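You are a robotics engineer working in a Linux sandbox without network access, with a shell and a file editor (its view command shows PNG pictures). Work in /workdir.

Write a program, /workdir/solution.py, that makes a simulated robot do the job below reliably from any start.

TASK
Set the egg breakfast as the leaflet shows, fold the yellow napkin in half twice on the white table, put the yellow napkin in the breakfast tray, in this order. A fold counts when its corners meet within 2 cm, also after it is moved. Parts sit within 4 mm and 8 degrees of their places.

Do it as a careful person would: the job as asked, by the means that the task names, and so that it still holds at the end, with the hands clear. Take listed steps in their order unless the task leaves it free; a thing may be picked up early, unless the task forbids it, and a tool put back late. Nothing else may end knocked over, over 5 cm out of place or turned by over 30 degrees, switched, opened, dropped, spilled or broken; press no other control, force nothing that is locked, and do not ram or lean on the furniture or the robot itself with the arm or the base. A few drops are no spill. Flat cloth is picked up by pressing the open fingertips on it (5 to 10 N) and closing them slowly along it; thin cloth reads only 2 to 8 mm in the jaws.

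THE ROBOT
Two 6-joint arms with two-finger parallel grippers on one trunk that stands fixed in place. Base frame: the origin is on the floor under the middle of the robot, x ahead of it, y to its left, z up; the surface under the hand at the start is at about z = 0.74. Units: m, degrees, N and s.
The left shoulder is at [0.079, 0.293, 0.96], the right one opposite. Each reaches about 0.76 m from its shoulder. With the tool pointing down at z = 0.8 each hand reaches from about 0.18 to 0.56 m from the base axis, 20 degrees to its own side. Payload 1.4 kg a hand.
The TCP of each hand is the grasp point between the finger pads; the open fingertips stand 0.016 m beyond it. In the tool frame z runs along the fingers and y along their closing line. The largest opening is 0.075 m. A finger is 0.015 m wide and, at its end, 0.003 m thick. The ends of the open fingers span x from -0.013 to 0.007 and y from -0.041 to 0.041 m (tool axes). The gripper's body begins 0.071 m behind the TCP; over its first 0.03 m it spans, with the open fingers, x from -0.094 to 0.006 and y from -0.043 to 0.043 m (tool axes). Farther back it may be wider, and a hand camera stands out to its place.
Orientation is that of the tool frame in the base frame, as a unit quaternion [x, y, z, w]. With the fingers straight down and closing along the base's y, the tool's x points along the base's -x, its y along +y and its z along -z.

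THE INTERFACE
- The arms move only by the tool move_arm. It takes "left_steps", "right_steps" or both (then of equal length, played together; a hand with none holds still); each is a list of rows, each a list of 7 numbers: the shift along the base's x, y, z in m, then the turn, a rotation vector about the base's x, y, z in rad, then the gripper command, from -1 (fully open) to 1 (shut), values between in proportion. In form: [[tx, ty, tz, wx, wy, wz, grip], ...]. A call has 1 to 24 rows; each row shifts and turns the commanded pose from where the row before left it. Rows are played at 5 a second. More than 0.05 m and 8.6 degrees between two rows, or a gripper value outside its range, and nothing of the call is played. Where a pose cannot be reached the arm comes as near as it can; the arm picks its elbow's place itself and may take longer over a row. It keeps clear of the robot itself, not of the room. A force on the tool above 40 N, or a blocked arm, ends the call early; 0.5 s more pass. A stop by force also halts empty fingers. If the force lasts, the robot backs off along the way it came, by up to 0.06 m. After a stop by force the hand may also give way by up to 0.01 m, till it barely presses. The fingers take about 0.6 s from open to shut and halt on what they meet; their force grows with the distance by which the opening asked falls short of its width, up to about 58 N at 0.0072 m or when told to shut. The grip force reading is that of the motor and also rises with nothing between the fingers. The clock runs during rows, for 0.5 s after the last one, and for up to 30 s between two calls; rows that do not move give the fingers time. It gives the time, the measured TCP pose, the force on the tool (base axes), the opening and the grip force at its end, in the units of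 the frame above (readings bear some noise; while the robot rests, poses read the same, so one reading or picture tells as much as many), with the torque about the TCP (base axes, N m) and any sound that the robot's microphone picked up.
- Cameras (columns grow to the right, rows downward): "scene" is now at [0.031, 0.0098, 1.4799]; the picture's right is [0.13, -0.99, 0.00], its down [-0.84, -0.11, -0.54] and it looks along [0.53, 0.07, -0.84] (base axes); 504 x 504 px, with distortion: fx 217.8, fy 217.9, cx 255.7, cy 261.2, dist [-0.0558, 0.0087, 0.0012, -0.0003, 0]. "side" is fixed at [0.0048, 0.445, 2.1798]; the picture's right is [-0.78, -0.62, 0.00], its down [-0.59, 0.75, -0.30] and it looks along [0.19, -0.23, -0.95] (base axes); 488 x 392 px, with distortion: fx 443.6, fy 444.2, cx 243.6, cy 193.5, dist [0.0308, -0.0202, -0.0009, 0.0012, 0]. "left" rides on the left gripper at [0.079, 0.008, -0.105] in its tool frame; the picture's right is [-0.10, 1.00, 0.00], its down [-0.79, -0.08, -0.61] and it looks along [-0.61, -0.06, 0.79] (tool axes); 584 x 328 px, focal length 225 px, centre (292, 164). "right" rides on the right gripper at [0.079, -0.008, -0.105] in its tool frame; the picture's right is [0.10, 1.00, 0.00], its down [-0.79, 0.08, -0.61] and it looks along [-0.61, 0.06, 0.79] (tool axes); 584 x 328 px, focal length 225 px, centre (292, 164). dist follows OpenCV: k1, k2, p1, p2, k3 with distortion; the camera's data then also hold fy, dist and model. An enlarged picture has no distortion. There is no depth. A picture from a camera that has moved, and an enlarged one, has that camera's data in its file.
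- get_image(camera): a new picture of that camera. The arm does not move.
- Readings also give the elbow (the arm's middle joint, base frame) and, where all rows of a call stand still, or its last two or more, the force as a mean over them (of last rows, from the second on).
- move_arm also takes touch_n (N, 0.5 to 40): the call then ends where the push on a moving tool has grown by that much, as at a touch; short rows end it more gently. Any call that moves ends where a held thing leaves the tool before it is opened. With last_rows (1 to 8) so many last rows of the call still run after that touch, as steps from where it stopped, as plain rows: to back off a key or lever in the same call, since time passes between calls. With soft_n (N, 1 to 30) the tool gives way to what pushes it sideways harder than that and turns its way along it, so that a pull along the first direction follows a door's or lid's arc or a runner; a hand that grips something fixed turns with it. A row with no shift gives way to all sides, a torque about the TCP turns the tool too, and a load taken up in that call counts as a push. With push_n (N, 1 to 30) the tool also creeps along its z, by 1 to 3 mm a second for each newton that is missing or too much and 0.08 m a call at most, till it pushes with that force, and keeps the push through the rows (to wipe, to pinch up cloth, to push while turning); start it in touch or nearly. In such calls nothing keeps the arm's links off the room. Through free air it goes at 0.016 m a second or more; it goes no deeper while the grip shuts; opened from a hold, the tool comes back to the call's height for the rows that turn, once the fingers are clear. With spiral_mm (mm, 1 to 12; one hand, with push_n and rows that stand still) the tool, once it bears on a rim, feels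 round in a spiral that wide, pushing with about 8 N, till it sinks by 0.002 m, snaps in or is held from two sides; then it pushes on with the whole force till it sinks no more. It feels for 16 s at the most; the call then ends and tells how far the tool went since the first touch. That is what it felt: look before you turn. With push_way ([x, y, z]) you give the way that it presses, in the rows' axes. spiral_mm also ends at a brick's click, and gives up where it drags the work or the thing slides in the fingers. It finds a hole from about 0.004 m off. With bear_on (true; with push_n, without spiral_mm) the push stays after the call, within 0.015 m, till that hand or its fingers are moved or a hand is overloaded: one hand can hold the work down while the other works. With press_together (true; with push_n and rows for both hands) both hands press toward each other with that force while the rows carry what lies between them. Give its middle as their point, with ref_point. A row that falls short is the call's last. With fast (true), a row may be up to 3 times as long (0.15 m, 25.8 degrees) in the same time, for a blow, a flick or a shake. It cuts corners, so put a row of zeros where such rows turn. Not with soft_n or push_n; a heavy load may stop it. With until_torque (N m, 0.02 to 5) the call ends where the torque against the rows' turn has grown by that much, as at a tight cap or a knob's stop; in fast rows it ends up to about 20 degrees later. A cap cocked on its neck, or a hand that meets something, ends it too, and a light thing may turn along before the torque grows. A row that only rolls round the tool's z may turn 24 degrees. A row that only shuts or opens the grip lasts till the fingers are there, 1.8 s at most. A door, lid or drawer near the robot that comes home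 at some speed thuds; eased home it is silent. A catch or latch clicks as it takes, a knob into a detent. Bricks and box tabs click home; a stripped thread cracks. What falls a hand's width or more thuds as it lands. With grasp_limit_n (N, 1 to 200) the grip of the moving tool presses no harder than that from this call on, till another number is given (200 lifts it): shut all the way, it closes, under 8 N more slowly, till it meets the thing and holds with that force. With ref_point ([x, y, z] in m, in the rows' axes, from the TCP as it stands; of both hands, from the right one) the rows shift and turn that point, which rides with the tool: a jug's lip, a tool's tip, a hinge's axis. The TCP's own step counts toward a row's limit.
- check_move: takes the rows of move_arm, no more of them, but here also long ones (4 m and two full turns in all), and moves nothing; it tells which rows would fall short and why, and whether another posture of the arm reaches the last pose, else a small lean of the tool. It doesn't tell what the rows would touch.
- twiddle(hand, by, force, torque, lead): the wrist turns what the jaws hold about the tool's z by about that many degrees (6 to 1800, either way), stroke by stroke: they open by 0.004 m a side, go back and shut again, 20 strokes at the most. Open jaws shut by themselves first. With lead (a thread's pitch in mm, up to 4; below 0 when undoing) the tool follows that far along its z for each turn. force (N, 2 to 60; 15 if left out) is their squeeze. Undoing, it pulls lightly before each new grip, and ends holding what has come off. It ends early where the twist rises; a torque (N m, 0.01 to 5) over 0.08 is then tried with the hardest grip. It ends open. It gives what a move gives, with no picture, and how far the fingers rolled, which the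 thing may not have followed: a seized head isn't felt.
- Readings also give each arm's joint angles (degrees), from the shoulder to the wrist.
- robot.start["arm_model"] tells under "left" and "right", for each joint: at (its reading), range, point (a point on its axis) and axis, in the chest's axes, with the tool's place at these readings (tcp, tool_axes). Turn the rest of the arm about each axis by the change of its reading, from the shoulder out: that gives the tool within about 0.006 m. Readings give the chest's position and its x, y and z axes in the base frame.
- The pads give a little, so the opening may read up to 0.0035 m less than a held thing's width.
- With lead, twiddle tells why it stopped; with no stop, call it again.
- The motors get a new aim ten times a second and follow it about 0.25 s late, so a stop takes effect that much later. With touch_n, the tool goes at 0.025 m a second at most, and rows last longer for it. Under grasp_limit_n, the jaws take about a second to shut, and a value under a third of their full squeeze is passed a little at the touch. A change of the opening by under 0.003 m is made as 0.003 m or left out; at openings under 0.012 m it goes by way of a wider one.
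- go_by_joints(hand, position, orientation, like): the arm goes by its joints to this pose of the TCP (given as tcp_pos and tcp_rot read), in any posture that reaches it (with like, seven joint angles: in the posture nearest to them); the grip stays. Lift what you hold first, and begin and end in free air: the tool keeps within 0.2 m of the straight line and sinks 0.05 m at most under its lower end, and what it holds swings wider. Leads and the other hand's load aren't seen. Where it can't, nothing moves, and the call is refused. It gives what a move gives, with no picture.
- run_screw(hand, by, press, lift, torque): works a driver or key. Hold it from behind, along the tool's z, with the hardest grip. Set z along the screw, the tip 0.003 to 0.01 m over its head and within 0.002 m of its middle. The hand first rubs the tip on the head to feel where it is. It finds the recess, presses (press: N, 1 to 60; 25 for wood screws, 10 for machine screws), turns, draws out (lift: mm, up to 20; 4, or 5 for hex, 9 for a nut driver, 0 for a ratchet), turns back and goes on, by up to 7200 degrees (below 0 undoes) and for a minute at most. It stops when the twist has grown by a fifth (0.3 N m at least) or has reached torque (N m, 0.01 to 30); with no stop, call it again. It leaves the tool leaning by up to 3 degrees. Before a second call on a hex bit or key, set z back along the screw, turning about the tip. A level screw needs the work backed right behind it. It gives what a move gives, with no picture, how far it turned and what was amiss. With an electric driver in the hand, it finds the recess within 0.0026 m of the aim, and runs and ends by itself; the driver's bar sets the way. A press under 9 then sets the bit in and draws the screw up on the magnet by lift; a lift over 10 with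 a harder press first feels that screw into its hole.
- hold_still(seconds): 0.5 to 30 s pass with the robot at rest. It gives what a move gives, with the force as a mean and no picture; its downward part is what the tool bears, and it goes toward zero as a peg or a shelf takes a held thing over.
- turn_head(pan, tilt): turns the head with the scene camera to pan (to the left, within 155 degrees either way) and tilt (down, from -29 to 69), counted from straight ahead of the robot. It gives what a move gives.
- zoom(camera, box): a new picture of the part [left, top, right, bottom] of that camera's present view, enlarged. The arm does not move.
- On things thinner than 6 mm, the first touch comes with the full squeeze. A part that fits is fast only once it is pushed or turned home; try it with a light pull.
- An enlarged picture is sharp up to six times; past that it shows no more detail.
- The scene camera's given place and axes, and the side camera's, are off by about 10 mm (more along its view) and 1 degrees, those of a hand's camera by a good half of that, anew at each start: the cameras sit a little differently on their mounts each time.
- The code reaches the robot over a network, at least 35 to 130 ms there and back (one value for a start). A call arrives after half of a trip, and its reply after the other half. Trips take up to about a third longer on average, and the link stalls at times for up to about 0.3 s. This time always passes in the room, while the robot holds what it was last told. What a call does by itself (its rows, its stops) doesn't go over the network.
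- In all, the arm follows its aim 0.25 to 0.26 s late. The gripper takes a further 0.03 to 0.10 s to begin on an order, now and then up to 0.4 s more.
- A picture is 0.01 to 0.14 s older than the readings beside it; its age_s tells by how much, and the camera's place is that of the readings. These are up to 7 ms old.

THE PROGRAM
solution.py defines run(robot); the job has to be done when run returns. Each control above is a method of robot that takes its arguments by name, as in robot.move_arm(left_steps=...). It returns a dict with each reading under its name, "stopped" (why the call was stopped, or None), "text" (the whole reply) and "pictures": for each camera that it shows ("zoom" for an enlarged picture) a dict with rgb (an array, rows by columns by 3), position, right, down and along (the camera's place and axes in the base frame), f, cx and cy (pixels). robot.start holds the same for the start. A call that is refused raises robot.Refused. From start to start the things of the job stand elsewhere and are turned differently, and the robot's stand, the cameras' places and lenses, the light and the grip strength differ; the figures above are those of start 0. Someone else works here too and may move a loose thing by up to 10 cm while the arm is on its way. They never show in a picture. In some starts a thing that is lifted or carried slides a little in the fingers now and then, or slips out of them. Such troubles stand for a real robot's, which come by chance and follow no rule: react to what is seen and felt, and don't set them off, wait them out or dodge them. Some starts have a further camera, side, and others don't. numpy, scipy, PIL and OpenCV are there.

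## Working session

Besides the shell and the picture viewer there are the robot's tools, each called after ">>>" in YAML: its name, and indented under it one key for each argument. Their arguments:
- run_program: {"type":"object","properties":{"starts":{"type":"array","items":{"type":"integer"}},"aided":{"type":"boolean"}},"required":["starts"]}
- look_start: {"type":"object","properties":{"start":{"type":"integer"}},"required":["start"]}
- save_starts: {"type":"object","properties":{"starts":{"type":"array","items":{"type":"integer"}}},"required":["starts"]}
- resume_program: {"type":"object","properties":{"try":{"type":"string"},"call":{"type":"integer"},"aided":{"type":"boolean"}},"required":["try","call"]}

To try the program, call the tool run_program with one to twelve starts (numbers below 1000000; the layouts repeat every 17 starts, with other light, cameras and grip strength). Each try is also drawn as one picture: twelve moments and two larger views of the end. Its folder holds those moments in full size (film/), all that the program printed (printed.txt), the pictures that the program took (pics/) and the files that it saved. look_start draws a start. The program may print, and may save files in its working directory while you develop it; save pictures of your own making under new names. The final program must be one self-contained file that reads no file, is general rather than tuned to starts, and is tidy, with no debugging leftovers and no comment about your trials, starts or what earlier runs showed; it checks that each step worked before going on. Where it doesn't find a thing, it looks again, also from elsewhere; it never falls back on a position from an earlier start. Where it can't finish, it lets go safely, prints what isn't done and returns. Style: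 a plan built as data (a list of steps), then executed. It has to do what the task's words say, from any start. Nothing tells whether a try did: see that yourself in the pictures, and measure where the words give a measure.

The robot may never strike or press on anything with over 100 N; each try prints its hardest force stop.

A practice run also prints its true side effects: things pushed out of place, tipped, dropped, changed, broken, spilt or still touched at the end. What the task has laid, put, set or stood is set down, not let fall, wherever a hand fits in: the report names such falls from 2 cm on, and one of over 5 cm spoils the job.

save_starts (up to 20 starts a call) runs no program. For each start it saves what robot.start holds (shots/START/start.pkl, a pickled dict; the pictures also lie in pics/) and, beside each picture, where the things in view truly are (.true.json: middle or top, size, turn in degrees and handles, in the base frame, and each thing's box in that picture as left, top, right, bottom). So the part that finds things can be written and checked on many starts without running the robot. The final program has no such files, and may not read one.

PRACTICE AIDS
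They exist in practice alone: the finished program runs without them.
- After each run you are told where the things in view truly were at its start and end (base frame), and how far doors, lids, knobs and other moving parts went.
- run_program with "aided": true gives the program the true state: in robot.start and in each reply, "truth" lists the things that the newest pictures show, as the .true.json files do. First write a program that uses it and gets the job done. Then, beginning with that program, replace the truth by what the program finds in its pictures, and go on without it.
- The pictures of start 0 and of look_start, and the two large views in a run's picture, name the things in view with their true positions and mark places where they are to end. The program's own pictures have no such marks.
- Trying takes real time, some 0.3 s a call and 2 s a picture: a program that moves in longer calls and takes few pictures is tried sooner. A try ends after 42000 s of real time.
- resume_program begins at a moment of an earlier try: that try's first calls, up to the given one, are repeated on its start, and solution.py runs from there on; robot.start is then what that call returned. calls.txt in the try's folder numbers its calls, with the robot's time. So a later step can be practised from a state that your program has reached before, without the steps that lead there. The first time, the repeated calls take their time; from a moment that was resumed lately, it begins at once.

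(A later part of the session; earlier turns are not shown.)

```bash
cd /workdir; cat src/p3_shapes.py; cat src/p6_find.py
```

```text
# ---------------------------------------------------------------- the shapes of the things

def facing(edges, eye, up=Z):
    """Turns edges of a face round if the camera sees that face from behind."""
    return edges if (eye - edges[0, :3]) @ up > 0 else backwards(edges)


def rectangle(x0, x1, y0, y1, z, step):
    corners = np.array([[x0, y0, z], [x1, y0, z], [x1, y1, z], [x0, y1, z]])
    return [segment(a, b, max(2, int(norm(b - a) / step))) for a, b in zip(corners, np.roll(corners, -1, 0))]


def held_at(point, R, spot):
    """The tool pose with rotation R that has a spot of the tool frame at a point."""
    return pose(point - R @ spot, R)


class Tray:
    """The breakfast tray: y runs towards its row of rings, and z from its underside."""
    HALF, HEIGHT, FLOOR, WALL = np.array([120, 172]) * MM, 22 * MM, 6 * MM, 8 * MM
    RING_Y, RING_TOP, RING_WALL, ROUND, SEAM = 133.8 * MM, 12 * MM, 4 * MM, 2 * MM, 6.6 * MM
    RINGS = [(-84 * MM, 19.7 * MM), (-27 * MM, 16.7 * MM), (27 * MM, 16.7 * MM), (84 * MM, 19.7 * MM)]
    FITTINGS = np.array([[0, 50, 0, 112, 56, 14], [19, 68, 0, 25, 90, 21], [0, 110, 0, 108, 158, 12]]) * MM
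    BLOCKS = np.array([[-111, 111, 49.5, 54.3], [17.6, 26, 68, 89], [-26, -17.6, 68, 89]]) * MM
    BED = np.array([0, -57, 6]) * MM

    def distances(self, points):
        """How far points lie from the tray's walls and fittings, and over its floor."""
        folded = np.c_[np.abs(points[:, 0]), points[:, 1:]]
        out = (np.abs(points[:, :2]) - self.HALF).max(1)
        wall = np.hypot(np.maximum(np.abs(out + self.WALL / 2) - self.WALL / 2, 0), np.maximum(points[:, 2] - self.HEIGHT, 0))
        fittings = outside(folded[:, None], self.FITTINGS[:, :3], self.FITTINGS[:, 3:]).min(1)
        return np.minimum(wall, fittings), np.where(out < 0, points[:, 2] - self.FLOOR, 1)

    def edges(self, eye, f):
        (w, l), outline = self.HALF, []
        for side in rectangle(-w, w, -l, l, 0, 6 * MM):
            out = unit(np.cross(side[0, 3:], Z))
            beyond = (eye - side[0, :3]) @ out
            if beyond < 0:
                grazed = unit((eye[2] - self.HEIGHT) * out - beyond * Z)
                side[:, :3] += self.HEIGHT * Z + self.ROUND * (grazed - out - Z)
            outline.append(side[1:-1])
        tops, feet = [], rectangle(-w + self.WALL, w - self.WALL, -l + self.WALL, l - self.WALL, self.SEAM, 3 * MM)
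        for x, radius in self.RINGS:
            centre = np.array([x, self.RING_Y, self.RING_TOP])
            tops += [circle(centre, radius + self.RING_WALL, 40), backwards(circle(centre, radius, 36))]
        for x0, x1, y0, y1 in self.BLOCKS:
            feet += map(backwards, rectangle(x0, x1, y0, y1, self.SEAM, 3 * MM))
        feet = np.vstack(feet)
        feet = feet[(np.cross(Z, unit(feet[:, 3:])) * unit(eye - feet[:, :3])).sum(1) > 0.2]
        inner = np.vstack(tops + [feet])
        rays = eye - inner[:, :3]
        at_rim = inner[:, :3] + rays * (self.HEIGHT - inner[:, 2:3]) / rays[:, 2:]
        in_sight = (np.abs(at_rim[:, :2]) < self.HALF - self.WALL - MM).all(1)
        resolved = f * self.RING_WALL * rays[:, 2] / (rays ** 2).sum(1) > 2.2
        return [(np.vstack(outline), wood_edge), (inner[in_sight & resolved], lit_edge)]


class Turned:
    """A body of revolution about z, given by the radii and heights (mm) of its profile from the foot up.

    It is gripped at the height `waist`, and its axis is `lie` degrees from upright when it lies.  `colour` tells
    which tints belong to its side between the heights `skin`, and `lines` are circles that show on it.
    """
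    AXIS, PAD = 2, np.array([0, 0, 8]) * MM

    def __init__(self, profile, waist, lie, colour, skin, lines=()):
        self.r, self.h = np.array(profile, float).T * MM
        self.radius, self.height, self.width = self.r.max(), self.h[-1], 2 * self.r.max()
        self.middle, self.waist = self.height / 2 * Z, waist * MM * Z
        self.lie, self.colour, self.skin, self.lines = lie * DEG, colour, np.linspace(*skin, 4) * MM, lines
        lengths = np.r_[0, np.cumsum(np.hypot(np.diff(self.r), np.diff(self.h)))]
        s = np.linspace(0, lengths[-1], 1 + int(lengths[-1] / (1.5 * MM)))
        r, h = np.interp(s, lengths, self.r), np.interp(s, lengths, self.h)
        self.side = np.c_[r[1:] + r[:-1], h[1:] + h[:-1]] / 2, unit(np.c_[np.diff(h), -np.diff(r)])
        self.surface = np.vstack([circle(h * Z, r, 16)[:, :3] for r, h in zip(np.r_[r[::3], r[-1]], np.r_[h[::3], h[-1]])])

    def core(self, eye):
        """Some points of the side that faces the eye."""
        return np.array([np.interp(h, self.h, self.r) * level(heading(eye) + a) + h * Z
                         for h in self.skin for a in (-0.6, 0, 0.6)])

    def lying(self, turn):
        """Its pose when it lies over the origin with its top towards a heading."""
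        R = rot(turn * Z) @ rot(self.lie * Y)
        return pose(-R @ self.middle * [1, 1, 0] - (self.surface @ R[2]).min() * Z, R)

    def stances(self):
        """The ways it may rest over the origin: upright, or lying with its top to any side."""
        return [pose()] + [self.lying(turn) for turn in np.arange(12) * np.pi / 6]

    def holds(self):
        """Poses of the tool that grips it, in its own frame, each with a cost."""
        tilts = np.array([0, 10, 20, 28, 35, 41, 46, 51, 56, 61, 68, 75, 82, 90, 100, 115, 130, -55, -70, -90]) * DEG
        return [(held_at(self.waist, pointing(0, tilt), self.PAD), min(abs(tilt - 0.5) / 0.3, 2) ** 2) for tilt in tilts]

    def tips(self):
        """The motions by which it may be tipped when it is let go upright, each with a cost."""
        return [(nudge(np.r_[0, 0, 0, tip * DEG * Y], self.r[0] * X), (tip / 7) ** 2) for tip in (0, 10, 19)]

    def turns(self, T, loosely):
        """The poses that are as good as T, or if it is put down loosely nearly so, each with a cost."""
        axis = T[:3, 2]
        R = rot(heading(axis) * Z) @ rot(np.arccos(np.clip(axis[2], -1, 1)) * Y)
        tips = self.tips() if loosely and axis[2] > 0.8 else [(pose(), 0)]
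        return [(pose(T[:3, 3], R @ rot(spin * DEG * Z)) @ tip, cost) for tip, cost in tips for spin in range(0, 360, 12)]

    def miss(self, T, goal):
        """The shift and the turn about the foot that take it from T to a pose as good as the goal."""
        return goal[:3, 3] - T[:3, 3], between(T[:3, 2], goal[:3, 2])

    def distance(self, points):
        """Roughly how far the points lie outside the body."""
        z = points[..., 2]
        out = np.hypot(points[..., 0], points[..., 1]) - np.interp(z, self.h, self.r)
        over = np.maximum(-z, z - self.height)
        return np.where((out > 0) & (over > 0), np.hypot(out, over), np.maximum(out, over))

    def clear(self, edges, eye, steps):
        rays = unit(edges[:, :3] - eye)
        return self.distance(edges[:, None, :3] + steps[:, None] * rays[:, None]).min(1) > -0.12 * MM

    def outline(self, eye):
        (r, h), (nr, nh) = self.side[0].T, self.side[1].T
        cosine = (r - nh * (eye[2] - h) / np.maximum(nr, 1e-3)) / max(np.hypot(eye[0], eye[1]), 1e-6)
        r, h, nr, nh, cosine = (v[np.abs(cosine) < 1] for v in (r, h, nr, nh, cosine))
        found = [facing(circle(h * Z, r, 60), eye) for r, h in zip(self.r, self.h) if r > 0.45 * self.radius]
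        for sign in (-1, 1):
            angle = heading(eye) + sign * np.arccos(cosine)
            out = np.c_[np.cos(angle), np.sin(angle), 0 * angle]
            points = out * r[:, None] + h[:, None] * Z
            found.append(np.c_[points, 1.5 * MM * unit(np.cross(eye - points, out * nr[:, None] + nh[:, None] * Z))])
        found = np.vstack(found)
        steps = np.array([0.7, 1.5, 3, 6, 10, 15, 21, 28, 36]) * MM
        return found[self.clear(found, eye, np.r_[-steps, steps])]

    def edges(self, eye, f):
        sets = [(self.outline(eye), any_edge)]
        for r, h in self.lines:
            line = circle(h * MM * Z, r * MM, 48)
            sets.append((line[self.clear(line, eye, -np.array([1, 3, 8, 20]) * MM)], any_edge))
        return sets


class Shaker(Turned):
    """When it lies, its outline is much the same end for end, so its metal cap has to tell."""

    def __init__(self, radius, colour):
        super().__init__([(radius - 0.1, 0), (radius, 0.2), (radius, 48.4), (12, 54.7)], 36, 90, colour, (10, 36),
                         [(radius, 42.2), (12, 54.7)])

    def reversed(self, T):
        """The pose with its ends exchanged."""
        return T @ held_at(self.middle, rot(np.pi * X), self.middle)

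    def capped(self, picture, T):
        """How much more the cap's end differs from the body in a picture than the foot's end does, from -1 to 1."""
        around = self.radius * np.array([level(heading(apply(inv(T), picture.eye)) + a) for a in np.linspace(-0.7, 0.7, 7)])
        pixels = picture.project(apply(T, around + np.array([4, 7, 10, 20, 27, 34, 44.5, 47, 49.5])[:, None, None] * MM * Z))
        foot, body, cap = np.where(picture.shows(pixels), sample(picture.channels, pixels)[..., 0], np.nan).reshape(3, 3, -1)
        contrasts = [np.abs(end[:, None] - body).ravel() for end in (cap, foot)]
        contrasts = [contrast[np.isfinite(contrast)] for contrast in contrasts]
        if min(map(len, contrasts)) < 15:
            return 0.0
        cap, foot = (contrast.mean() + 0.05 for contrast in contrasts)
        return (cap - foot) / (cap + foot)


class Egg(Turned):
    """In a cup it turns about the point BALL."""
    PAD, BALL = np.array([1, 0, 10]) * MM, 21 * MM * Z

    def __init__(self, colour):
        a = np.linspace(-np.pi / 2, np.pi / 2, 61)
        r = np.cos(a) * (1 - 0.112 * np.sin(a) + 0.072 * np.sin(a) ** 3)
        super().__init__(np.c_[21.1 * r / r.max(), 28.5 * (1 + np.sin(a))], 26, 88, colour, (26, 52))

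    def stances(self):
        """In a ring it may also rest tipped."""
        tipped = [rot(tip * DEG * level(turn)) for tip, n in ((25, 5), (55, 7), (180, 1)) for turn in np.arange(n) * 2 * np.pi / n]
        return super().stances() + [held_at(0.028 * Z, R, self.middle) for R in tipped]

    def tips(self):
        """It stays tipped in a cup, and is then gripped again."""
        return [(nudge(np.r_[0, 0, 0, tip * DEG * Y], self.BALL), tip and 25 + tip / 2) for tip in (0, 12, 25, 38)]

    def outline(self, eye):
        """Points spread evenly round the outline, found as the hull of the surface seen from the eye."""
        view = unit(eye - self.middle)
        across = unit(np.cross(view, Z + 1e-3 * X))
        angles = np.arange(64) * np.pi / 32
        ways = np.cos(angles)[:, None] * across + np.sin(angles)[:, None] * np.cross(view, across)
        normals = unit(ways + view * self.radius / norm(eye - self.middle))
        level = np.hypot(normals[:, 0], normals[:, 1])
        k = (level[:, None] * self.r + normals[:, 2:] * self.h).argmax(1)
        points = np.c_[unit(normals[:, :2]) * self.r[k, None], self.h[k]]
        return np.c_[points, 2.3 * MM * unit(np.cross(eye - points, normals))]


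class Spoon:
    """The egg spoon: x runs from its middle towards the bowl, and z from the handle's underside."""
    END, NECK, HALF, ROUND = -56.5 * MM, 24.4 * MM, np.array([0, 5.05, 2.15]) * MM, 1.5 * MM
    BOWL, BOWL_HALF = np.array([40.9, 0, 5.7]) * MM, np.array([15.6, 11.7, 1]) * MM
    AXIS, width, radius, middle, waist = 0, 10 * MM, 12 * MM, 2.5 * MM * Z, 2.5 * MM * Z

    def __init__(self, colour):
        self.colour = colour
        self.rim = circle(np.zeros(3), 1, 40) * np.tile(self.BOWL_HALF, 2) + np.r_[self.BOWL, 0, 0, 0]
        self.surface = np.vstack([self.rim[::4, :3]] + [box(x, x + 20 * MM, -5 * MM, 5 * MM, 0, 5 * MM)
                                                        for x in (self.END, -10 * MM)])

    def core(self, eye):
        return np.array([[x, 0, 5] for x in (-48, -32, -16, 0, 16, 34, 46)]) * MM

    def lying(self, turn):
        return pose(rotation=rot(turn * Z))

    def stances(self):
        return [self.lying(turn) for turn in np.arange(72) * 5 * DEG]

    def holds(self):
        return [(held_at(self.waist, pointing(yaw, tilt * DEG), np.array([1, 0, depth]) * MM), (tilt / 25) ** 2 + cost)
                for yaw in (0, np.pi) for tilt in (-24, -12, 0, 12, 24) for depth, cost in ((11.5, 0), (14, 6))]

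    def turns(self, T, loosely):
        """It is set down rolled about its handle, with one edge first, and then settles flat."""
        rolls, best, scale = ([14, 21, 27, 33, 39], 25, 4) if loosely else ([0, -12, 12], 0, 2)
        edge = -4 * MM * Y if loosely else self.waist
        return [(T @ nudge(np.r_[0, 0, 0, roll * DEG * X], edge), ((roll - best) / scale) ** 2) for roll in rolls]

    def miss(self, T, goal):
        return apply(goal, self.waist) - apply(T, self.waist), rotvec(goal @ inv(T))

    def distance(self, points):
        return np.minimum(outside(points, [self.END, -self.HALF[1], 0], [self.NECK, self.HALF[1], 2 * self.HALF[2]]),
                          outside(points, self.BOWL * X - self.BOWL_HALF, self.BOWL + self.BOWL_HALF))

    def edges(self, eye, f):
        found = [self.rim[(self.rim[:, 0] > self.NECK + 5 * MM)]]
        for way in (X, -X):
            out = unit(np.cross(way, eye - self.middle))
            at = self.middle + np.sign(out) * (self.HALF - self.ROUND) * [0, 1, 1] + self.ROUND * out
            ends = [at + (self.END + 2 * MM) * X, at + (self.NECK - 2 * MM) * X]
            found.append(segment(*ends[::int(way[0])], 32))
        top = self.END * X + (self.middle + np.sign(eye[0] - self.END) * (self.HALF - 0.5 * MM) * Z)
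        found.append(segment(top + 3 * MM * Y, top - 3 * MM * Y, 4))
        return [(np.vstack(found), golden_edge)]


class Backdrop:
    """The leaning wall behind which the leaflet stands."""

    def distance(self, points):
        return 0.2 * points[..., 2] - points[..., 0]


class Sunk:
    """A shape of which only the part above a height can be seen."""

    def __init__(self, shape, depth):
        self.shape, self.depth = shape, depth
        self.middle, self.distance = shape.middle, shape.distance

    def edges(self, eye, f):
        return [(edges[edges[:, 2] > self.depth], detector) for edges, detector in self.shape.edges(eye, f)]


class Laden:
    """The tray together with the shapes that sit in it, each given with its pose there."""

    def __init__(self, load):
        self.load = load

    def edges(self, eye, f):
        sets = []
        for shape, T in [(TRAY, pose()), *self.load]:
            for edges, detector in shape.edges(apply(inv(T), eye), f):
                edges = np.c_[apply(T, edges[:, :3]), edges[:, 3:] @ T[:3, :3].T]
                for other, U in self.load:
                    if other is not shape:
                        rays = unit(eye - edges[:, :3])
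                        nearest = ((apply(U, other.middle) - edges[:, :3]) * rays).sum(1)
                        steps = np.maximum(nearest[:, None] + np.arange(-32, 33, 4) * MM, 3 * MM)
                        edges = edges[other.distance(apply(inv(U), edges[:, None, :3] + steps[..., None] * rays[:, None])).min(1) > MM]
                sets.append((edges, detector))
        return sets


TRAY = Tray()
CUP = Turned([(19.1, 0), (19.1, 6.5), (8.5, 10.5), (8.5, 15.8), (15.2, 21.4), (22.4, 31.3), (23.6, 40.5), (22.8, 41.5)],
             36, 84, is_blue, (14, 38), [(19.8, 41.5)])
SALT, PEPPER = Shaker(15.85, is_pale), Shaker(15.7, is_dark)
BROWN_EGG, WHITE_EGG = Egg(is_brown), Egg(is_ivory)
SPOON = Spoon(is_golden)


class Fingers:
    """The outline of the fingers as the hand's own camera sees it, in the tool frame."""
    BACK = np.array([[6, 2.66, 15.5], [5.4, 7.58, -9.8], [5.6, 22.03, -45]]) * MM
    FRONT = np.array([[-6.8, -0.3, 13], [-41, 2.2, -20]]) * MM
    HULL = np.array([[7, 0, 16], [7, 3, 16], [-5, 0, 16], [-13, 0, 8], [-42, 0, -20], [7, 7.6, -10]]) * MM
    ROOT = np.array([[7, 0, -10], [7, 7.6, -10], [-32, 0, -10], [7, 23, -45], [7, 0, -70], [7, 25, -70],
                     [-94, 0, -60], [-94, 23, -70], [-42, 0, -20]]) * MM
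    PALM = box(-94, 7, -44, 44, -100, -61) * MM

    def __init__(self, gap):
        self.gap = gap

    def both(self, points):
        return [(points + self.gap / 2 * Y) * [1, side, 1] for side in (-1, 1)]

    def hulls(self):
        return self.both(self.HULL) + self.both(self.ROOT) + [self.PALM]

    def edges(self, eye, f):
        found = []
        for side, (tip, knee, root), front in zip((-1, 1), self.both(self.BACK), self.both(self.FRONT)):
            end = np.array([6 * MM, side * (self.gap / 2 + 1.5 * MM), 16 * MM])
            edges = np.vstack([segment(root, knee, 18)[3:-1], segment(knee, tip, 10)[1:-1],
                               segment(end + side * 0.5 * MM * Y, end - side * 0.5 * MM * Y, 3), segment(*front, 14)])
            found.append(edges if side > 0 else backwards(edges))
        return [(np.vstack(found), dark_edge)]


# ---------------------------------------------------------------- finding things anywhere in a picture

def tray_guess(picture):
    """The pose, but for a half turn, of the patch of wood that is most like the tray."""
    cell = 4 * MM
    xs, ys = np.arange(0.1, 0.9, cell), np.arange(-0.7, 0.7, cell)
    pixels = picture.project(lattice(xs[:, None] * X + (TABLE + 0.01) * Z, ys[:, None] * Y)).reshape(len(xs), -1, 2)
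    wood = (is_wood(sample(picture.channels, pixels) - picture.white()) & picture.shows(pixels)).astype(np.float32)
    steps = np.arange(-60, 61)[:, None] * cell
    offsets, found = lattice(steps * X, steps * Y), []
    for turn in np.arange(0, np.pi, 4 * DEG):
        out = (np.abs(offsets @ rot(turn * Z))[:, :2] - TRAY.HALF).max(1).reshape(len(steps), -1)
        stencil = (out < 0) / (out < 0).sum() - (np.abs(out - 0.012) < 0.012) / (np.abs(out - 0.012) < 0.012).sum()
        _, score, _, (j, i) = cv2.minMaxLoc(cv2.filter2D(wood, -1, stencil, borderType=cv2.BORDER_CONSTANT))
        found.append((score, xs[i], ys[j], turn))
    score, x, y, turn = max(found)
    return pose([x, y, TABLE], rot(turn * Z)) if score > 0.4 else None


def colour_share(picture, white, shape, T, shifts=np.zeros((1, 3))):
    """How much of a shape's side has its colour, for each of some shifts."""
    pixels = picture.project(apply(T, shape.core(apply(inv(T), picture.eye))) + shifts[:, None])
    shown = picture.shows(pixels)
    return (shape.colour(sample(picture.channels, pixels) - white) & shown).sum(1) / np.maximum(shown.sum(1), 5)


def upright(T):
    return T[2, 2] > 0.99


def resting_doubt(shape, T, shift=3 * MM):
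    """How far from a stance a thing may rest."""
    return spread(shift, (np.array([0.8, 0.8, 4]) if upright(T) else 12) * DEG)


def scan(picture, white, shape, nearest):
    """Scored fits of a shape at its likeliest places on the table, from x = nearest on."""
    grain, tile = 3 * MM, 0.12
    steps = np.arange(-tile / 2, tile / 2, grain)[:, None]
    shifts = lattice(steps * X, steps * Y)
    busy = cv2.blur(np.minimum(any_edge(np.hypot(*picture.slopes(1))), 4), (21, 21))
    peaks = []
    for centre in lattice(np.arange(nearest + tile / 2, 0.8, tile)[:, None] * X, np.arange(-0.84, 0.5, tile)[:, None] * Y):
        centre = centre + (TABLE + 3 * MM) * Z
        pixels = picture.project(centre + shape.middle + shifts)[None]
        likely = picture.shows(pixels) & shape.colour(sample(picture.channels, pixels) - white)
        near = shifts[(likely & (sample(busy, pixels) > 0.08))[0]]
        for stance in shape.stances() if len(near) else ():
            T = shifted(stance, centre)
            share = colour_share(picture, white, shape, T, near)
            left = near[share > 0.6]
            if len(left):
                score = match(picture, shape, T, left, grain, 6) * share[share > 0.6]
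                for _ in range(2):
                    best = left[score.argmax()]
                    peaks.append((score.max() * (1 if upright(T) else 0.9), shifted(T, best)))
                    score[np.linalg.norm(left - best, axis=1) < 0.025] = 0
    found = []
    for score, T in sorted(peaks, key=lambda peak: -peak[0]):
        if len(found) < 6 and all(norm(apply(T, shape.middle) - apply(U, shape.middle)) > 0.025 for _, U in found):
            found.append((score, T))
    return [appraise(picture, white, shape, T, resting_doubt(shape, T)) for _, T in found]


def appraise(picture, white, shape, T, doubt):
    """Fits a shape near T, and scores the result by its outline and its colour."""
    fit = Fit(shape, [picture], T, doubt, 4 * MM, apply(T, shape.middle))
    outline = match(picture, shape, fit.pose, np.zeros((1, 3)), 1.5 * MM, 6)[0]
    fit.score = float(outline * colour_share(picture, white, shape, fit.pose)[0])
    return fit
```

```bash
cd /workdir; cat src/p2_vision.py; cat src/p5_belief.py; cat src/p9d_job.py
```

```text
# ---------------------------------------------------------------- pictures and outline fitting

class Picture:
    """An undistorted picture.  Its channels are log brightness, log red/blue and log red/green."""

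    def __init__(self, data):
        self.rgb = data['rgb']
        self.size = np.array(self.rgb.shape[1::-1])
        self.pose = self.placed(data)
        self.f, self.centre = data['f'], np.array([data['cx'], data['cy']]) - 0.5
        log = np.log(cv2.GaussianBlur(self.rgb.astype(np.float32), (0, 0), 0.7) + 12)
        self.channels = np.dstack([log.mean(2), log[..., 0] - log[..., 2], log[..., 0] - log[..., 1]])
        self.blocked, self.blurred = np.zeros(self.rgb.shape[:2], np.uint8), {}

    @staticmethod
    def placed(data):
        """The camera's pose as the robot gives it."""
        axes = np.array([data['right'], data['down'], data['along']]).T
        return pose(data['position'], Rotation.from_matrix(axes).as_matrix())

    def copy(self):
        other = copy.copy(self)
        other.blocked = self.blocked.copy()
        return other

    @property
    def eye(self):
        return self.pose[:3, 3]

    def depth(self, points):
        return (points - self.eye) @ self.pose[:3, 2]

    def project(self, points):
        C = (points - self.eye) @ self.pose[:3, :3]
        return C[..., :2] / np.maximum(C[..., 2:], 1e-3) * self.f + self.centre

    def onto(self, pixels, z):
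        """Where the pixels' rays meet the level plane at height z."""
        flat = (np.asarray(pixels, float) - self.centre) / self.f
        rays = flat @ self.pose[:3, :2].T + self.pose[:3, 2]
        return self.eye + rays * ((z - self.eye[2]) / rays[..., 2:])

    def scale(self, point):
        """Pixels to the metre at a point."""
        return self.f / max(float(self.depth(point)), 0.08)

    def slopes(self, blur):
        """The steps of the channels to the right and downwards, at a scale of so many pixels."""
        blur = 0.8 * 1.4 ** round(np.log(max(blur / 0.8, 1)) / np.log(1.4))
        if blur not in self.blurred:
            smooth = cv2.GaussianBlur(self.channels, (0, 0), np.sqrt(blur ** 2 - 0.49))
            self.blurred[blur] = [np.gradient(smooth, axis=axis) * np.float32(blur / 0.8) for axis in (1, 0)]
        return self.blurred[blur]

    def white(self):
        """The channels of the white table, which is most of what is bright at its height."""
        pixels = self.project(lattice(np.arange(0.3, 0.66, 0.01)[:, None] * X + TABLE * Z,
                                      np.arange(-0.7, 0.3, 0.01)[:, None] * Y))
        values = sample(self.channels, pixels[None, self.shows(pixels)])[0]
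        values = values[values[:, 1] <= np.percentile(values[:, 1], 20) + 0.3]
        return np.median(values[values[:, 0] >= np.median(values[:, 0])], axis=0)

    def shows(self, pixels, border=3):
        inside = ((pixels > border) & (pixels < self.size - 1 - border)).all(-1)
        at = np.clip(pixels, 0, self.size - 1).astype(int)
        return inside & (self.blocked[at[..., 1], at[..., 0]] == 0)

    def block(self, points, grow=2):
        """Rules out the part of the picture that a convex body covers."""
        points = points[self.depth(points) > 0.01]
        if len(points) > 2:
            hull = cv2.convexHull(np.clip(self.project(points), -3e4, 3e4).astype(np.int32))
            cv2.fillConvexPoly(self.blocked, hull, 1)
            cv2.polylines(self.blocked, [hull], True, 1, 2 * int(grow) + 1)


def sample(image, pixels):
    pixels = pixels.astype(np.float32)
    return cv2.remap(image, pixels[..., 0], pixels[..., 1], cv2.INTER_LINEAR, borderMode=cv2.BORDER_REPLICATE)


# Edges run so that the body is on their left as the camera sees it.  An edge detector gets the steps
# of the channels across an edge, from the body outwards, and tells how much each looks like its edge.

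def any_edge(step):
    return (step[..., 0] / 0.035) ** 2 + (step[..., 1] / 0.03) ** 2


def lit_edge(step):
    return (np.minimum(step[..., 0], -0.3 * step[..., 0]) / 0.03) ** 2


def dark_edge(step):
    return (np.maximum(step[..., 0], 0) / 0.08) ** 2


def gated(step, colour_change):
    """Edges count as far as the colour changes across them in the expected way."""
    return np.clip(5 * uniform_filter1d(colour_change, 5, axis=-1), 0, 1) ** 2 * any_edge(step)


def wood_edge(step):
    return gated(step, (0.17 * step[..., 1] - step[..., 2]) / 0.11)


def golden_edge(step):
    return gated(step, -np.minimum(step[..., 0], step[..., 1]) / 0.3)


# A tint is a pixel's channels less those of the white table.

def redness(tint):
    return tint[..., 2] - 0.17 * tint[..., 1]


def is_blue(tint):
    return tint[..., 1] < -0.2


def is_brown(tint):
    return (tint[..., 1] > 0.35) & (redness(tint) > 0.14)


def is_golden(tint):
    return (tint[..., 1] > 0.25) & (np.abs(redness(tint) - 0.07) < 0.06)


def is_yellow(tint):
    return tint[..., 1] - tint[..., 2] - 2 * np.maximum(redness(tint), 0) > 0.38


def is_wood(tint):
    return (tint[..., 1] > 0.3) & ~is_yellow(tint)


def is_dark(tint):
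    return (np.abs(tint[..., 1] - 0.15) < 0.45) & (tint[..., 0] < -0.9)


def is_pale(tint):
    return (np.abs(tint[..., 1] - 0.08) < 0.18) & (tint[..., 0] > -0.7)


def is_ivory(tint):
    return (np.abs(tint[..., 1] - 0.1) < 0.12) & (tint[..., 0] > -0.65)


class Edges:
    """Model edges laid over one picture, with the edge strength found along each one's normal."""

    def __init__(self, picture, T, edges, detector, reach):
        points = apply(T, edges[:, :3])
        pixels = picture.project(points)
        seen = picture.shows(pixels) & (picture.depth(points) > 0.02)
        self.picture, self.points, self.pixels = picture, points[seen], pixels[seen]
        self.count = int(seen.sum())
        if self.count:
            step = 10 * (picture.project(self.points + 0.1 * edges[seen, 3:] @ T[:3, :3].T) - self.pixels)
            along, self.share = unit(step), np.minimum(np.linalg.norm(step, axis=1) / 5, 1)
            self.normal = np.c_[-along[:, 1], along[:, 0]]
            stops = np.arange(-reach - 0.5, reach + 1)
            across = self.pixels[:, None] + stops[:, None] * self.normal[:, None]
            values = sum(sample(picture.channels, across + k * along[:, None]) for k in (-1.5, 0, 1.5)) / 3
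            self.offsets = stops[1:] - 0.5
            self.strength = detector(np.diff(values, axis=1)) * picture.shows(across[:, 1:], 1)

    def pull(self, x, pivot, width):
        """Normal equations that draw the edges, moved by x, to the picture's edges nearby."""
        picture, points = self.picture, apply(nudge(x, pivot), self.points)
        pixels = picture.project(points)
        offset = ((pixels - self.pixels) * self.normal).sum(1)
        weights = self.strength * np.exp(-0.5 * ((self.offsets - offset[:, None]) / width) ** 2)
        total = weights.sum(1)
        miss = weights @ self.offsets / (total + 1e-12) - offset
        trust = self.share * total / (total + 1) / (1 + (2 * miss / width) ** 2)
        inward = -((pixels - picture.centre) * self.normal).sum(1)
        gradient = np.c_[picture.f * self.normal, inward] @ picture.pose[:3, :3].T / picture.depth(points)[:, None]
        J = np.c_[gradient, np.cross(points - pivot - x[:3], gradient)]
        return J.T @ (J * trust[:, None]), J.T @ (trust * miss), trust.sum()


class Fit:
    """A shape's pose, refined from T by its edges in some pictures.

    The covariance is that of a motion about the pivot.  The search starts from the motion x, `within` so many
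    metres of the model's edges.  support is the share of the visible model edges that the pictures bear out.
    """

    def __init__(self, shape, pictures, T, covariance, within, pivot=None, x=np.zeros(6)):
        self.pivot = T[:3, 3] if pivot is None else pivot
        prior = np.linalg.inv(covariance)
        self.information, self.support, self.count = np.zeros((6, 6)), 0.0, 0
        scales = [p.scale(T[:3, 3]) for p in pictures]
        width = within / 2
        while True:
            widths = [max(width * scale, 1.2) for scale in scales]
            now = nudge(x, self.pivot) @ T
            sets = [(Edges(p, now, edges, detector, int(2.5 * w + 2)), w) for p, w in zip(pictures, widths)
                    for edges, detector in shape.edges(apply(inv(now), p.eye), p.f)]
            sets = [(edges, w) for edges, w in sets if edges.count]
            if not sets:
                break
            start, pivot_now = x.copy(), self.pivot + x[:3]
            for _ in range(5):
                pulls = [(edges.pull(x - start, pivot_now, w), 1 / w ** 2) for edges, w in sets]
                self.information = sum(p[0] * weight for p, weight in pulls)
                drive = sum(p[1] * weight for p, weight in pulls)
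                x = x + np.linalg.solve(self.information + prior, drive - prior @ x)
            self.count = sum(edges.share.sum() for edges, _ in sets)
            self.support = sum(p[2] for p, _ in pulls) / self.count
            if max(widths) <= 1.2:
                break
            width /= 2
        self.x, self.pose = x, nudge(x, self.pivot) @ T
        self.covariance = np.linalg.inv(self.information + prior)
        self.strain = float(x @ prior @ x)


def match(picture, shape, T, shifts, grain, sides=1):
    """How far a picture bears out a shape's outline at T, for each of some shifts that lie a grain apart.

    The outline is divided into `sides` by its direction, and the weakest of them count most.
    """
    right, down = picture.slopes(0.55 * grain * picture.scale(T[:3, 3]))
    score, seen, whole = np.zeros((len(shifts), sides)), np.zeros((len(shifts), sides)), np.full(sides, 1e-9)
    for edges, detector in shape.edges(apply(inv(T), picture.eye), picture.f):
        edges = edges[::1 + len(edges) // 48]
        if len(edges):
            points = apply(T, edges[:, :3])
            step = picture.project(points + edges[:, 3:] @ T[:3, :3].T) - picture.project(points)
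            side = (np.arctan2(step[:, 1], step[:, 0]) / (2 * np.pi) * sides % sides).astype(int) % sides
            weight = np.linalg.norm(step, axis=1)[:, None] * np.eye(sides)[side]
            cos, sin = unit(step).T[..., None].astype(np.float32)
            pixels = picture.project(points + shifts[:, None])
            dx, dy, shown = sample(right, pixels), sample(down, pixels), picture.shows(pixels)
            across, along = detector(cos * dy - sin * dx), any_edge(cos * dx + sin * dy)
            score += (shown * across / (across + 6 * along + 0.5)) @ weight
            seen, whole = seen + shown @ weight, whole + weight.sum(0)
    shares = np.sqrt(whole) / np.sqrt(whole).sum()
    return 1 / (1 / (score / np.maximum(seen, (0.6 if sides == 1 else 0.9) * whole) + 0.1) @ shares) - 0.1


def seek(picture, shape, T, doubt, pivot, reach, ways=(X, Y), turns=np.zeros((1, 3)), lead=np.zeros(6)):
    """Fits a shape from the best of some poses round T: moved by the lead, turned about the pivot, and shifted by up to the reach."""
    grain = max(reach / 8, 1.5 / picture.scale(pivot))
    steps = np.arange(-int(reach / grain), int(reach / grain) + 1)[:, None] * grain
    shifts, starts, scores = lattice(*(steps * way for way in ways)), [], []
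    for turn in turns:
        motions = np.c_[shifts, np.tile(turn, (len(shifts), 1))] + lead
        strain = (motions @ np.linalg.inv(doubt) * motions).sum(1)
        scores.append(match(picture, shape, nudge(np.r_[0, 0, 0, turn] + lead, pivot) @ T, shifts, grain) - strain / 300)
        starts.append(motions)
    return Fit(shape, [picture], T, doubt, 2 * grain, pivot, np.vstack(starts)[np.argmax(scores)])


def likelier(fitted, usual, unusual):
    """The fit for the usual case, unless it is poor and the fit for the unusual one is clearly better."""
    fit = fitted(usual)
    if fit.support > 0.78:
        return fit
    other = fitted(unusual)
    return other if other.support > fit.support + 0.1 else fit

# ---------------------------------------------------------------- calibration

class Belief:
    """A Kalman filter over the tray's pose and the errors of the cameras' mounts and of the arms."""
    SCENE, TRAY = slice(0, 6), slice(6, 9)
    JOINTS, MOUNT = {'left': slice(9, 24), 'right': slice(30, 45)}, {'left': slice(24, 30), 'right': slice(45, 51)}

    def __init__(self, body):
        self.body = body
        joints, sag = np.radians([0.6, 0.5, 0.6, 2.5, 1.6, 3]), np.radians([0.3, 0.3, 0.3])
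        base, mount = np.r_[[12 * MM] * 3, [0.4 * DEG] * 3], np.r_[4 * MM, 4 * MM, 8 * MM, [0.45 * DEG] * 3]
        scene = np.r_[7 * MM, 7 * MM, 15 * MM, [0.8 * DEG] * 3]
        self.P = np.diag(np.r_[scene, np.zeros(3), np.tile(np.r_[joints, sag, base, mount], 2)] ** 2)
        self.x = np.zeros(len(self.P))
        for arm in body.arms:
            self.x[self.JOINTS[arm.side]][6:9] = np.radians([0.35, 0, 0.45])
            middle = pose([0.4, 0.3 * arm.sign, 0.85], pointing(0))
            self.pin(arm, arm.inverse(middle), lambda T: T[:3, 3] - middle[:3, 3], 2.5 * MM)

    def pin(self, arm, q, miss, noise):
        """Learns that miss, a function of the tool's true pose at the motor angles q, is about zero."""
        def value(x):
            return np.atleast_1d(miss(arm.true(q, x[self.JOINTS[arm.side]])))

        H = np.array([value(self.x + step) - value(self.x) for step in 1e-5 * np.eye(len(self.x))]).T / 1e-5
        self.update(H, H @ self.P @ H.T + noise ** 2 * np.eye(len(H)), -value(self.x), 0)

    def feel(self, arm, spot, normal, offset, q=None):
        """Learns that a spot of the tool rests on the plane with that normal and offset, now or at the motor angles q."""
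        base = slice(self.JOINTS[arm.side].start + 9, self.JOINTS[arm.side].start + 12)
        self.P[base, base] += np.outer(normal, normal) * (4 * MM) ** 2
        self.pin(arm, arm.q if q is None else q, lambda T: apply(T, spot) @ normal - offset, 0.5 * MM)

    def update(self, H, before, change, after):
        """Takes in that the quantities H @ x, with a covariance `before`, have changed and now have another."""
        gain = self.P @ H.T @ np.linalg.inv(before)
        self.x += gain @ change
        self.P -= gain @ (before - after) @ gain.T
        for arm in self.body.arms:
            arm.errors = self.x[self.JOINTS[arm.side]].copy()

    @property
    def tray(self):
        return self.tray_at(self.x)

    def tray_at(self, x):
        east, north, turn = x[self.TRAY]
        return pose([east, north, TABLE], rot(turn * Z))

    def put_tray(self, T, shift=8 * MM, turn=3 * DEG):
        """Forgets where the tray was, and takes T as the new guess."""
        self.x[self.TRAY] = T[0, 3], T[1, 3], heading(T[:, 0])
        self.P[self.TRAY], self.P[:, self.TRAY] = 0, 0
        self.P[self.TRAY, self.TRAY] = np.diag([shift, shift, turn]) ** 2

    def loosen_tray(self, by):
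        """Allows for the tray having been nudged."""
        self.P[self.TRAY, self.TRAY] += np.diag([by, by, by / 0.2]) ** 2

    def mount(self, arm, x):
        return arm.mount @ nudge(x[self.MOUNT[arm.side]], np.zeros(3))

    def camera(self, arm, x):
        """The true pose of an arm's camera or, with no arm, of the scene camera."""
        if arm is None:
            return Picture.placed(self.body.lenses['scene']) @ nudge(x[self.SCENE], np.zeros(3))
        return arm.true(arm.q, x[self.JOINTS[arm.side]]) @ self.mount(arm, x)

    def look(self, arm=None, around=None):
        """A picture with its true pose: the whole view, or one enlarged to hold the points `around`."""
        name = arm.side if arm else 'scene'
        lens, camera = self.body.lenses[name], self.camera(arm, self.x)
        picture = self.body.picture(name, None if around is None else frame(lens, apply(inv(camera), around)))
        picture.pose = camera
        if arm:
            for hull in Fingers(arm.gap).hulls():
                picture.block(apply(arm.pose, hull), 3 * picture.f / lens['f'])
        return picture

    def observe(self, camera, relative, slack, fitted, least):
        """Learns from a good fit of a shape whose pose in the camera's frame is relative(x)."""
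        T = camera @ relative(self.x)
        steps = 1e-5 * np.eye(len(self.x))
        H = np.array([motion(camera @ relative(self.x + step) @ inv(T), T[:3, 3]) for step in steps]).T / 1e-5
        S = H @ self.P @ H.T + slack
        fit = fitted(T, S)
        if fit.support < least or fit.count < 20 or fit.strain > 60:
            return None
        self.update(H, S, fit.x, np.linalg.inv(fit.information / 4 + np.linalg.inv(S)))
        return fit

    def see_tray(self, arm, pictures, within, load=(), search=False, least=0.3, hint=None):
        """Learns from the tray's edges, which lie `within` some distance of where they should, or have to be searched for.

        A hint is a pose at which the tray has been seen in these pictures.
        """
        def fitted(T, doubt):
            fits = [Fit(shape, pictures, T, doubt, within)]
            if hint is not None:
                fits.append(Fit(shape, pictures, T, doubt, 3 * MM, x=motion(hint @ inv(T), T[:3, 3])))
            ways, turns = ((X, Y), (0, -4, 4, -8, 8)) if arm else ((X, Y, 2.5 * unit(pictures[0].eye - T[:3, 3])), (0, -1, 1))
            main = np.linalg.eigh(doubt[:3, :3])[1][:, -1]
            for share, enough in ((0, 0.75), (1.5, 0.6), (-1.5, 0.6), (3, 0.6), (-3, 0.6)):
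                if search and max(fit.support for fit in fits) < enough:
                    lead = share * doubt[:, :3] @ main / np.sqrt(main @ doubt[:3, :3] @ main)
                    fits.append(seek(pictures[0], shape, T, doubt, T[:3, 3], 2 * within, ways, np.outer(turns, DEG * Z), lead))
            return max(fits, key=lambda fit: fit.support - fit.strain / 400)

        shape = Laden(load)
        slack = (spread(1.8 * MM, 0.3 * DEG) if arm else spread(0.6 * MM, 0.15 * DEG)) * (8 if within > 30 * MM else 1)
        return self.observe(pictures[0].pose, lambda x: inv(self.camera(arm, x)) @ self.tray_at(x), slack, fitted, least)

    def see_fingers(self, arm, picture):
        """Learns from the fingers' outline how the hand's camera is mounted."""
        blocked, picture.blocked = picture.blocked, np.zeros_like(picture.blocked)
        ways = (picture.pose[:3, :3] * [1, 1, 2]).T
        fit = self.observe(picture.pose, lambda x: inv(self.mount(arm, x)), spread(0.3 * MM, 0.1 * DEG),
                           lambda T, doubt: seek(picture, Fingers(arm.gap), T, doubt, T[:3, 3], 14 * MM, ways), 0.65)
        if fit:
            self.P[self.MOUNT[arm.side]] = self.P[:, self.MOUNT[arm.side]] = 0
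        picture.pose, picture.blocked = self.camera(arm, self.x), blocked
        return fit


def frame(lens, points):
    """The box of a camera's picture, in its own proportions, that holds points of the camera's frame."""
    size = np.array(lens['rgb'].shape[1::-1], float)
    pixels = points[:, :2] / np.maximum(points[:, 2:], 0.02) * lens['f'] + [lens['cx'], lens['cy']]
    low, high = np.clip(pixels.min(0), 0, size), np.clip(pixels.max(0), 0, size)
    half = size * max(((high - low) / size).max(), 1 / 6) / 2
    middle = np.clip((low + high) / 2, half, size - half)
    return np.r_[middle - half, middle + half]


# ---------------------------------------------------------------- the job

Step = namedtuple('Step', 'name action tries vital', defaults=(1, True))


def breakfast():
    """The parts in the leaflet's order, with the tray's rings counted from the leaflet's left."""
    def seat(ring, height, route, hidden):
        return Seat(pose([TRAY.RINGS[ring][0], TRAY.RING_Y, height * MM]), route, hidden * MM)

    cups = [Part('egg cup', CUP, 30, seat(ring, 6, RING, 7)) for ring in (0, 3)]
    return [*cups,
            Part('salt shaker', SALT, 30, seat(1, 6, RING, 7)),
            Part('pepper shaker', PEPPER, 30, seat(2, 6, RING, 7)),
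            Part('brown boiled egg', BROWN_EGG, 14, seat(0, 32.3, BOWL, 19), cups[0]),
            Part('white boiled egg', WHITE_EGG, 14, seat(3, 32.3, BOWL, 19), cups[1]),
            Part('wooden egg spoon', SPOON, 25, Seat(pose([0, 0.0788, 0.016]), SLOT))]


def plan(cell, setter, folder):
    """The job's steps in their order.  Each checks its result; the job ends at a vital one that fails."""
    return [Step('find the tray', cell.find_tray, tries=2),
            *(Step(f'calibrate the {arm.side} arm', partial(cell.calibrate, arm), tries=2) for arm in cell.body.arms[::-1]),
            Step('get the napkin clear of the tray', folder.free, tries=2, vital=False),
            *(Step(f'set the {part.name}', partial(setter.set, part), vital=False) for part in setter.parts),
            Step('complete the breakfast', partial(setter.complete, 0.9), vital=False),
            Step("find the table's edge", folder.find_edges, tries=2),
            Step('fold the napkin once', folder.fold_once, tries=2),
            Step('fold the napkin again', folder.fold_again, tries=2),
            Step('put the napkin in the tray', folder.put_in_tray, tries=2),
            Step('have the napkin within the tray', folder.check_tray, vital=False),
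            Step('have the breakfast still set', partial(setter.complete, 1.4), vital=False)]


def perform(step, let_go):
    """Carries a step out, and lets go safely after each try that fails.  Returns what has gone wrong, or None."""
    for _ in range(step.tries):
        try:
            step.action()
            return None
        except Exception as error:
            problem = error
        with suppress(Exception):
            let_go()
    return problem


def execute(steps, let_go):
    for k, step in enumerate(steps):
        problem = perform(step, let_go)
        if problem:
            print(f'Failed to {step.name}: {problem}.')
            if step.vital:
                print('Not done: ' + '; '.join(step.name for step in steps[k:]) + '.')
                return


def run(robot):
    cell = Cell(robot)
    setter, folder = Setter(cell, breakfast()), Folder(cell)
    execute(plan(cell, setter, folder), folder.let_go)
```

```bash
cd /workdir; cat src/p7_cell.py; cat tmp/pv.py; ls runs/044_start379 | head -20; cat runs/044_start379/printed.txt | head -30
```

```text
# ---------------------------------------------------------------- the work cell

SAFE = TABLE + 0.14


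class Thing:
    """A shape at a pose."""

    def __init__(self, shape, T):
        self.shape, self.pose = shape, T

    @property
    def middle(self):
        return apply(self.pose, self.shape.middle)

    @property
    def surface(self):
        return apply(self.pose, self.shape.surface)

    def distance(self, points):
        return self.shape.distance(apply(inv(self.pose), points))


class Cell:
    """The robot together with what it knows of itself and of the tray."""
    VIEWS = [(0, 10, 0, 0.42), (35, 10, -15, 0.38), (-30, 25, 10, 0.34), (15, 18, 0, 0.33), (-15, 10, 5, 0.38), (0, 10, 0, 0.4)]

    def __init__(self, robot):
        self.body = Body(robot)
        self.belief = Belief(self.body)
        self.backdrop, self.whites = Thing(Backdrop(), None), {}
        self.things = [self.backdrop]
        self.near, self.left = 0.0, 1.0

    def clearance(self, arm, T, opening, without=(), touching=False, loaded=True, litter=0.0):
        """How far an arm with its tool at T stays from the tray, the things, and the table with `litter` that high on it.

        With `loaded`, what the hand holds counts too.  With `touching`, the fingers may touch the table and the tray's floor.
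        """
        centres, radii = arm.spheres(T, opening)
        if arm.load and loaded:
            points = apply(T, arm.load.surface[::2])
            centres, radii = np.vstack([points, centres]), np.r_[np.zeros(len(points)), radii]
        wall, floor = TRAY.distances(apply(inv(self.belief.tray), centres))
        floor = np.minimum(floor, outside(centres, [self.near, -2, 0], [2, self.left, TABLE + litter]))
        if touching:
            floor[-2 * len(arm.FINGER):] = 1
        gaps = [wall, floor] + [thing.distance(centres) for thing in self.things
                                if thing.pose is not None and thing not in without]
        return float((np.min(gaps, axis=0) - radii).min())

    def apart(self, poses, opening=OPEN):
        """How far the arms stay from each other; one with no pose given stays where it is."""
        (a, ra), (b, rb) = (arm.spheres(poses[arm] if arm in poses else arm.target, opening) for arm in self.body.arms)
        return float((np.linalg.norm(a[:, None] - b, axis=2) - ra[:, None] - rb).min())

    def travel(self, targets, openings=None, speed=0.18):
        """Swings tools to their targets, as high as it takes to pass all else."""
        paths = {}
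        for arm, T in targets.items():
            if arm.margin(T) < 0:
                raise Trouble(f'the {arm.side} arm cannot reach there')

            def room(P):
                return min(self.clearance(arm, P, OPEN), arm.guard(P), self.apart({arm: P}))

            wanted = min(30 * MM, room(arm.target) - MM, room(T) - MM)
            options = [arm.sweep(T, speed, rise * DEG) for rise in (0, 6, 13, 22, 35)]
            paths[arm] = max(options, key=lambda path: min(wanted, *map(room, path)))
        return self.body.move(paths, openings and {arm: [opening] for arm, opening in openings.items()}, rest=1)

    def park(self, *arms):
        """Swings arms to the sides, out of the scene camera's view of the table."""
        rests = {arm: np.radians([72 * arm.sign, 14, 82, 80, 0, 0]) for arm in arms}
        away = {arm: arm.forward(q) for arm, q in rests.items() if np.abs(arm.q - q).max() > 10 * DEG}
        if away:
            self.travel(away, speed=0.22)

    def find_tray(self):
        """Finds the tray anywhere on the table, with the head turned if need be."""
        belief = self.belief
        self.park(*self.body.arms)
        for pan in (None, 0, -25, 25):
            if pan is not None:
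                self.body.turn_head(pan, 57)
            whole = belief.look(None, box(0.22, 0.72, -0.6, 0.45))
            self.whites['scene'], guess = whole.white(), tray_guess(whole)
            if guess is None:
                continue
            picture = self.tray_picture(guess)
            guess = Fit(TRAY, [picture], guess, spread(10 * MM, np.array([0.5, 0.5, 4]) * DEG), 12 * MM).pose
            both = [Fit(TRAY, [picture], guess @ pose(rotation=rot(turn * Z)), spread(2 * MM, DEG), 3 * MM)
                    for turn in (0, np.pi)]
            seen = max(both, key=lambda fit: fit.support).pose
            belief.put_tray(pose(picture.onto(picture.project(seen[:3, 3]), TABLE), seen[:3, :3]), 20 * MM)
            if belief.see_tray(None, [picture], 8 * MM, search=True, least=0.5, hint=seen):
                self.backdrop.pose = pose(belief.tray[:3, 3] + (TRAY.HALF[1] + 5 * MM) * X)
                return
        raise Trouble('the breakfast tray is not to be seen')

    def tray_picture(self, T):
        return self.belief.look(None, apply(T, box(-0.145, 0.145, -0.2, 0.2, 0, 0.02)))

    def tray_view(self, arm, turn, tilt, lean, distance):
        """A reachable pose, clear of the table, from which the hand's camera has the tray in view."""
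        centre = self.belief.tray[:3, 3]
        outward = unit((centre - arm.base) * [1, 1, 0])
        R = pointing(heading(outward) + turn * DEG, tilt * DEG, lean * DEG)
        position = centre - R @ (arm.mount[:3, 3] + distance * unit([-0.35, 0, 1]))
        position[2] = max(position[2], SAFE)
        for back in np.arange(0, 0.4, 0.02):
            T = pose(position - back * outward, R)
            if arm.margin(T) > 4 * DEG:
                return T
        return None

    def calibrate(self, arm):
        """Learns the errors of an arm and of its camera from three good views of the tray."""
        belief, good = self.belief, 0
        for view in self.VIEWS:
            T = self.tray_view(arm, *view)
            if T is None or good == 3:
                continue
            self.travel({arm: T})
            picture = belief.look(arm)
            self.whites.setdefault(arm.side, picture.white())
            belief.see_fingers(arm, picture)
            if not good and belief.see_tray(arm, [picture], 40 * MM, search=True, least=0.5):
                picture.pose = belief.camera(arm, belief.x)
            good += belief.see_tray(arm, [picture], 15 * MM, search=True, least=0.5) is not None
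        self.park(arm)
        if not good:
            raise Trouble(f"the {arm.side} hand's camera cannot make out the tray")
        return good
# view in-hand pictures of a parts run: pv.py RUNDIR cols scale call...
import sys; sys.path.insert(0,'/workdir/src')
from off import *
SH={'egg cup':CUP,'salt shaker':SALT,'pepper shaker':PEPPER,'brown boiled egg':BROWN_EGG,'white boiled egg':WHITE_EGG,'wooden egg spoon':SPOON}
class Run:
    def __init__(s,d):
        s.R=Replay(d); s.data=pickle.load(open(d+'/data.pkl','rb')); s.by={e['call']:e for e in s.data}
    def pic(s,e):
        p=Picture(next(iter(s.R.reply(e['call'])['pictures'].values()))); p.pose=e['camera']; return p
if __name__=='__main__':
    r=Run(sys.argv[1]); ims=[]
    for c in map(int,sys.argv[4:]):
        e=r.by[min(r.by,key=lambda k:abs(k-c))]; p=r.pic(e); im=p.rgb.copy()
        if e.get('result') is not None: im=dots(p,SH[e['part']],e['result'],1,(255,0,0),im)
        cv2.putText(im,f"{e['call']} {e['label'][:12]}",(3,14),0,.5,(0,255,0),1); ims.append(im)
    grid(ims,int(sys.argv[2]),scale=float(sys.argv[3]))
calls.txt
film
film.png
pics
printed.txt
solution.py
Failed to set the wooden egg spoon: the wooden egg spoon is not in its place.
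Failed to complete the breakfast: out of place: wooden egg spoon.
Failed to put the napkin in the tray: the fold has not come out square.
Not done: put the napkin in the tray; have the napkin within the tray; have the breakfast still set.
```

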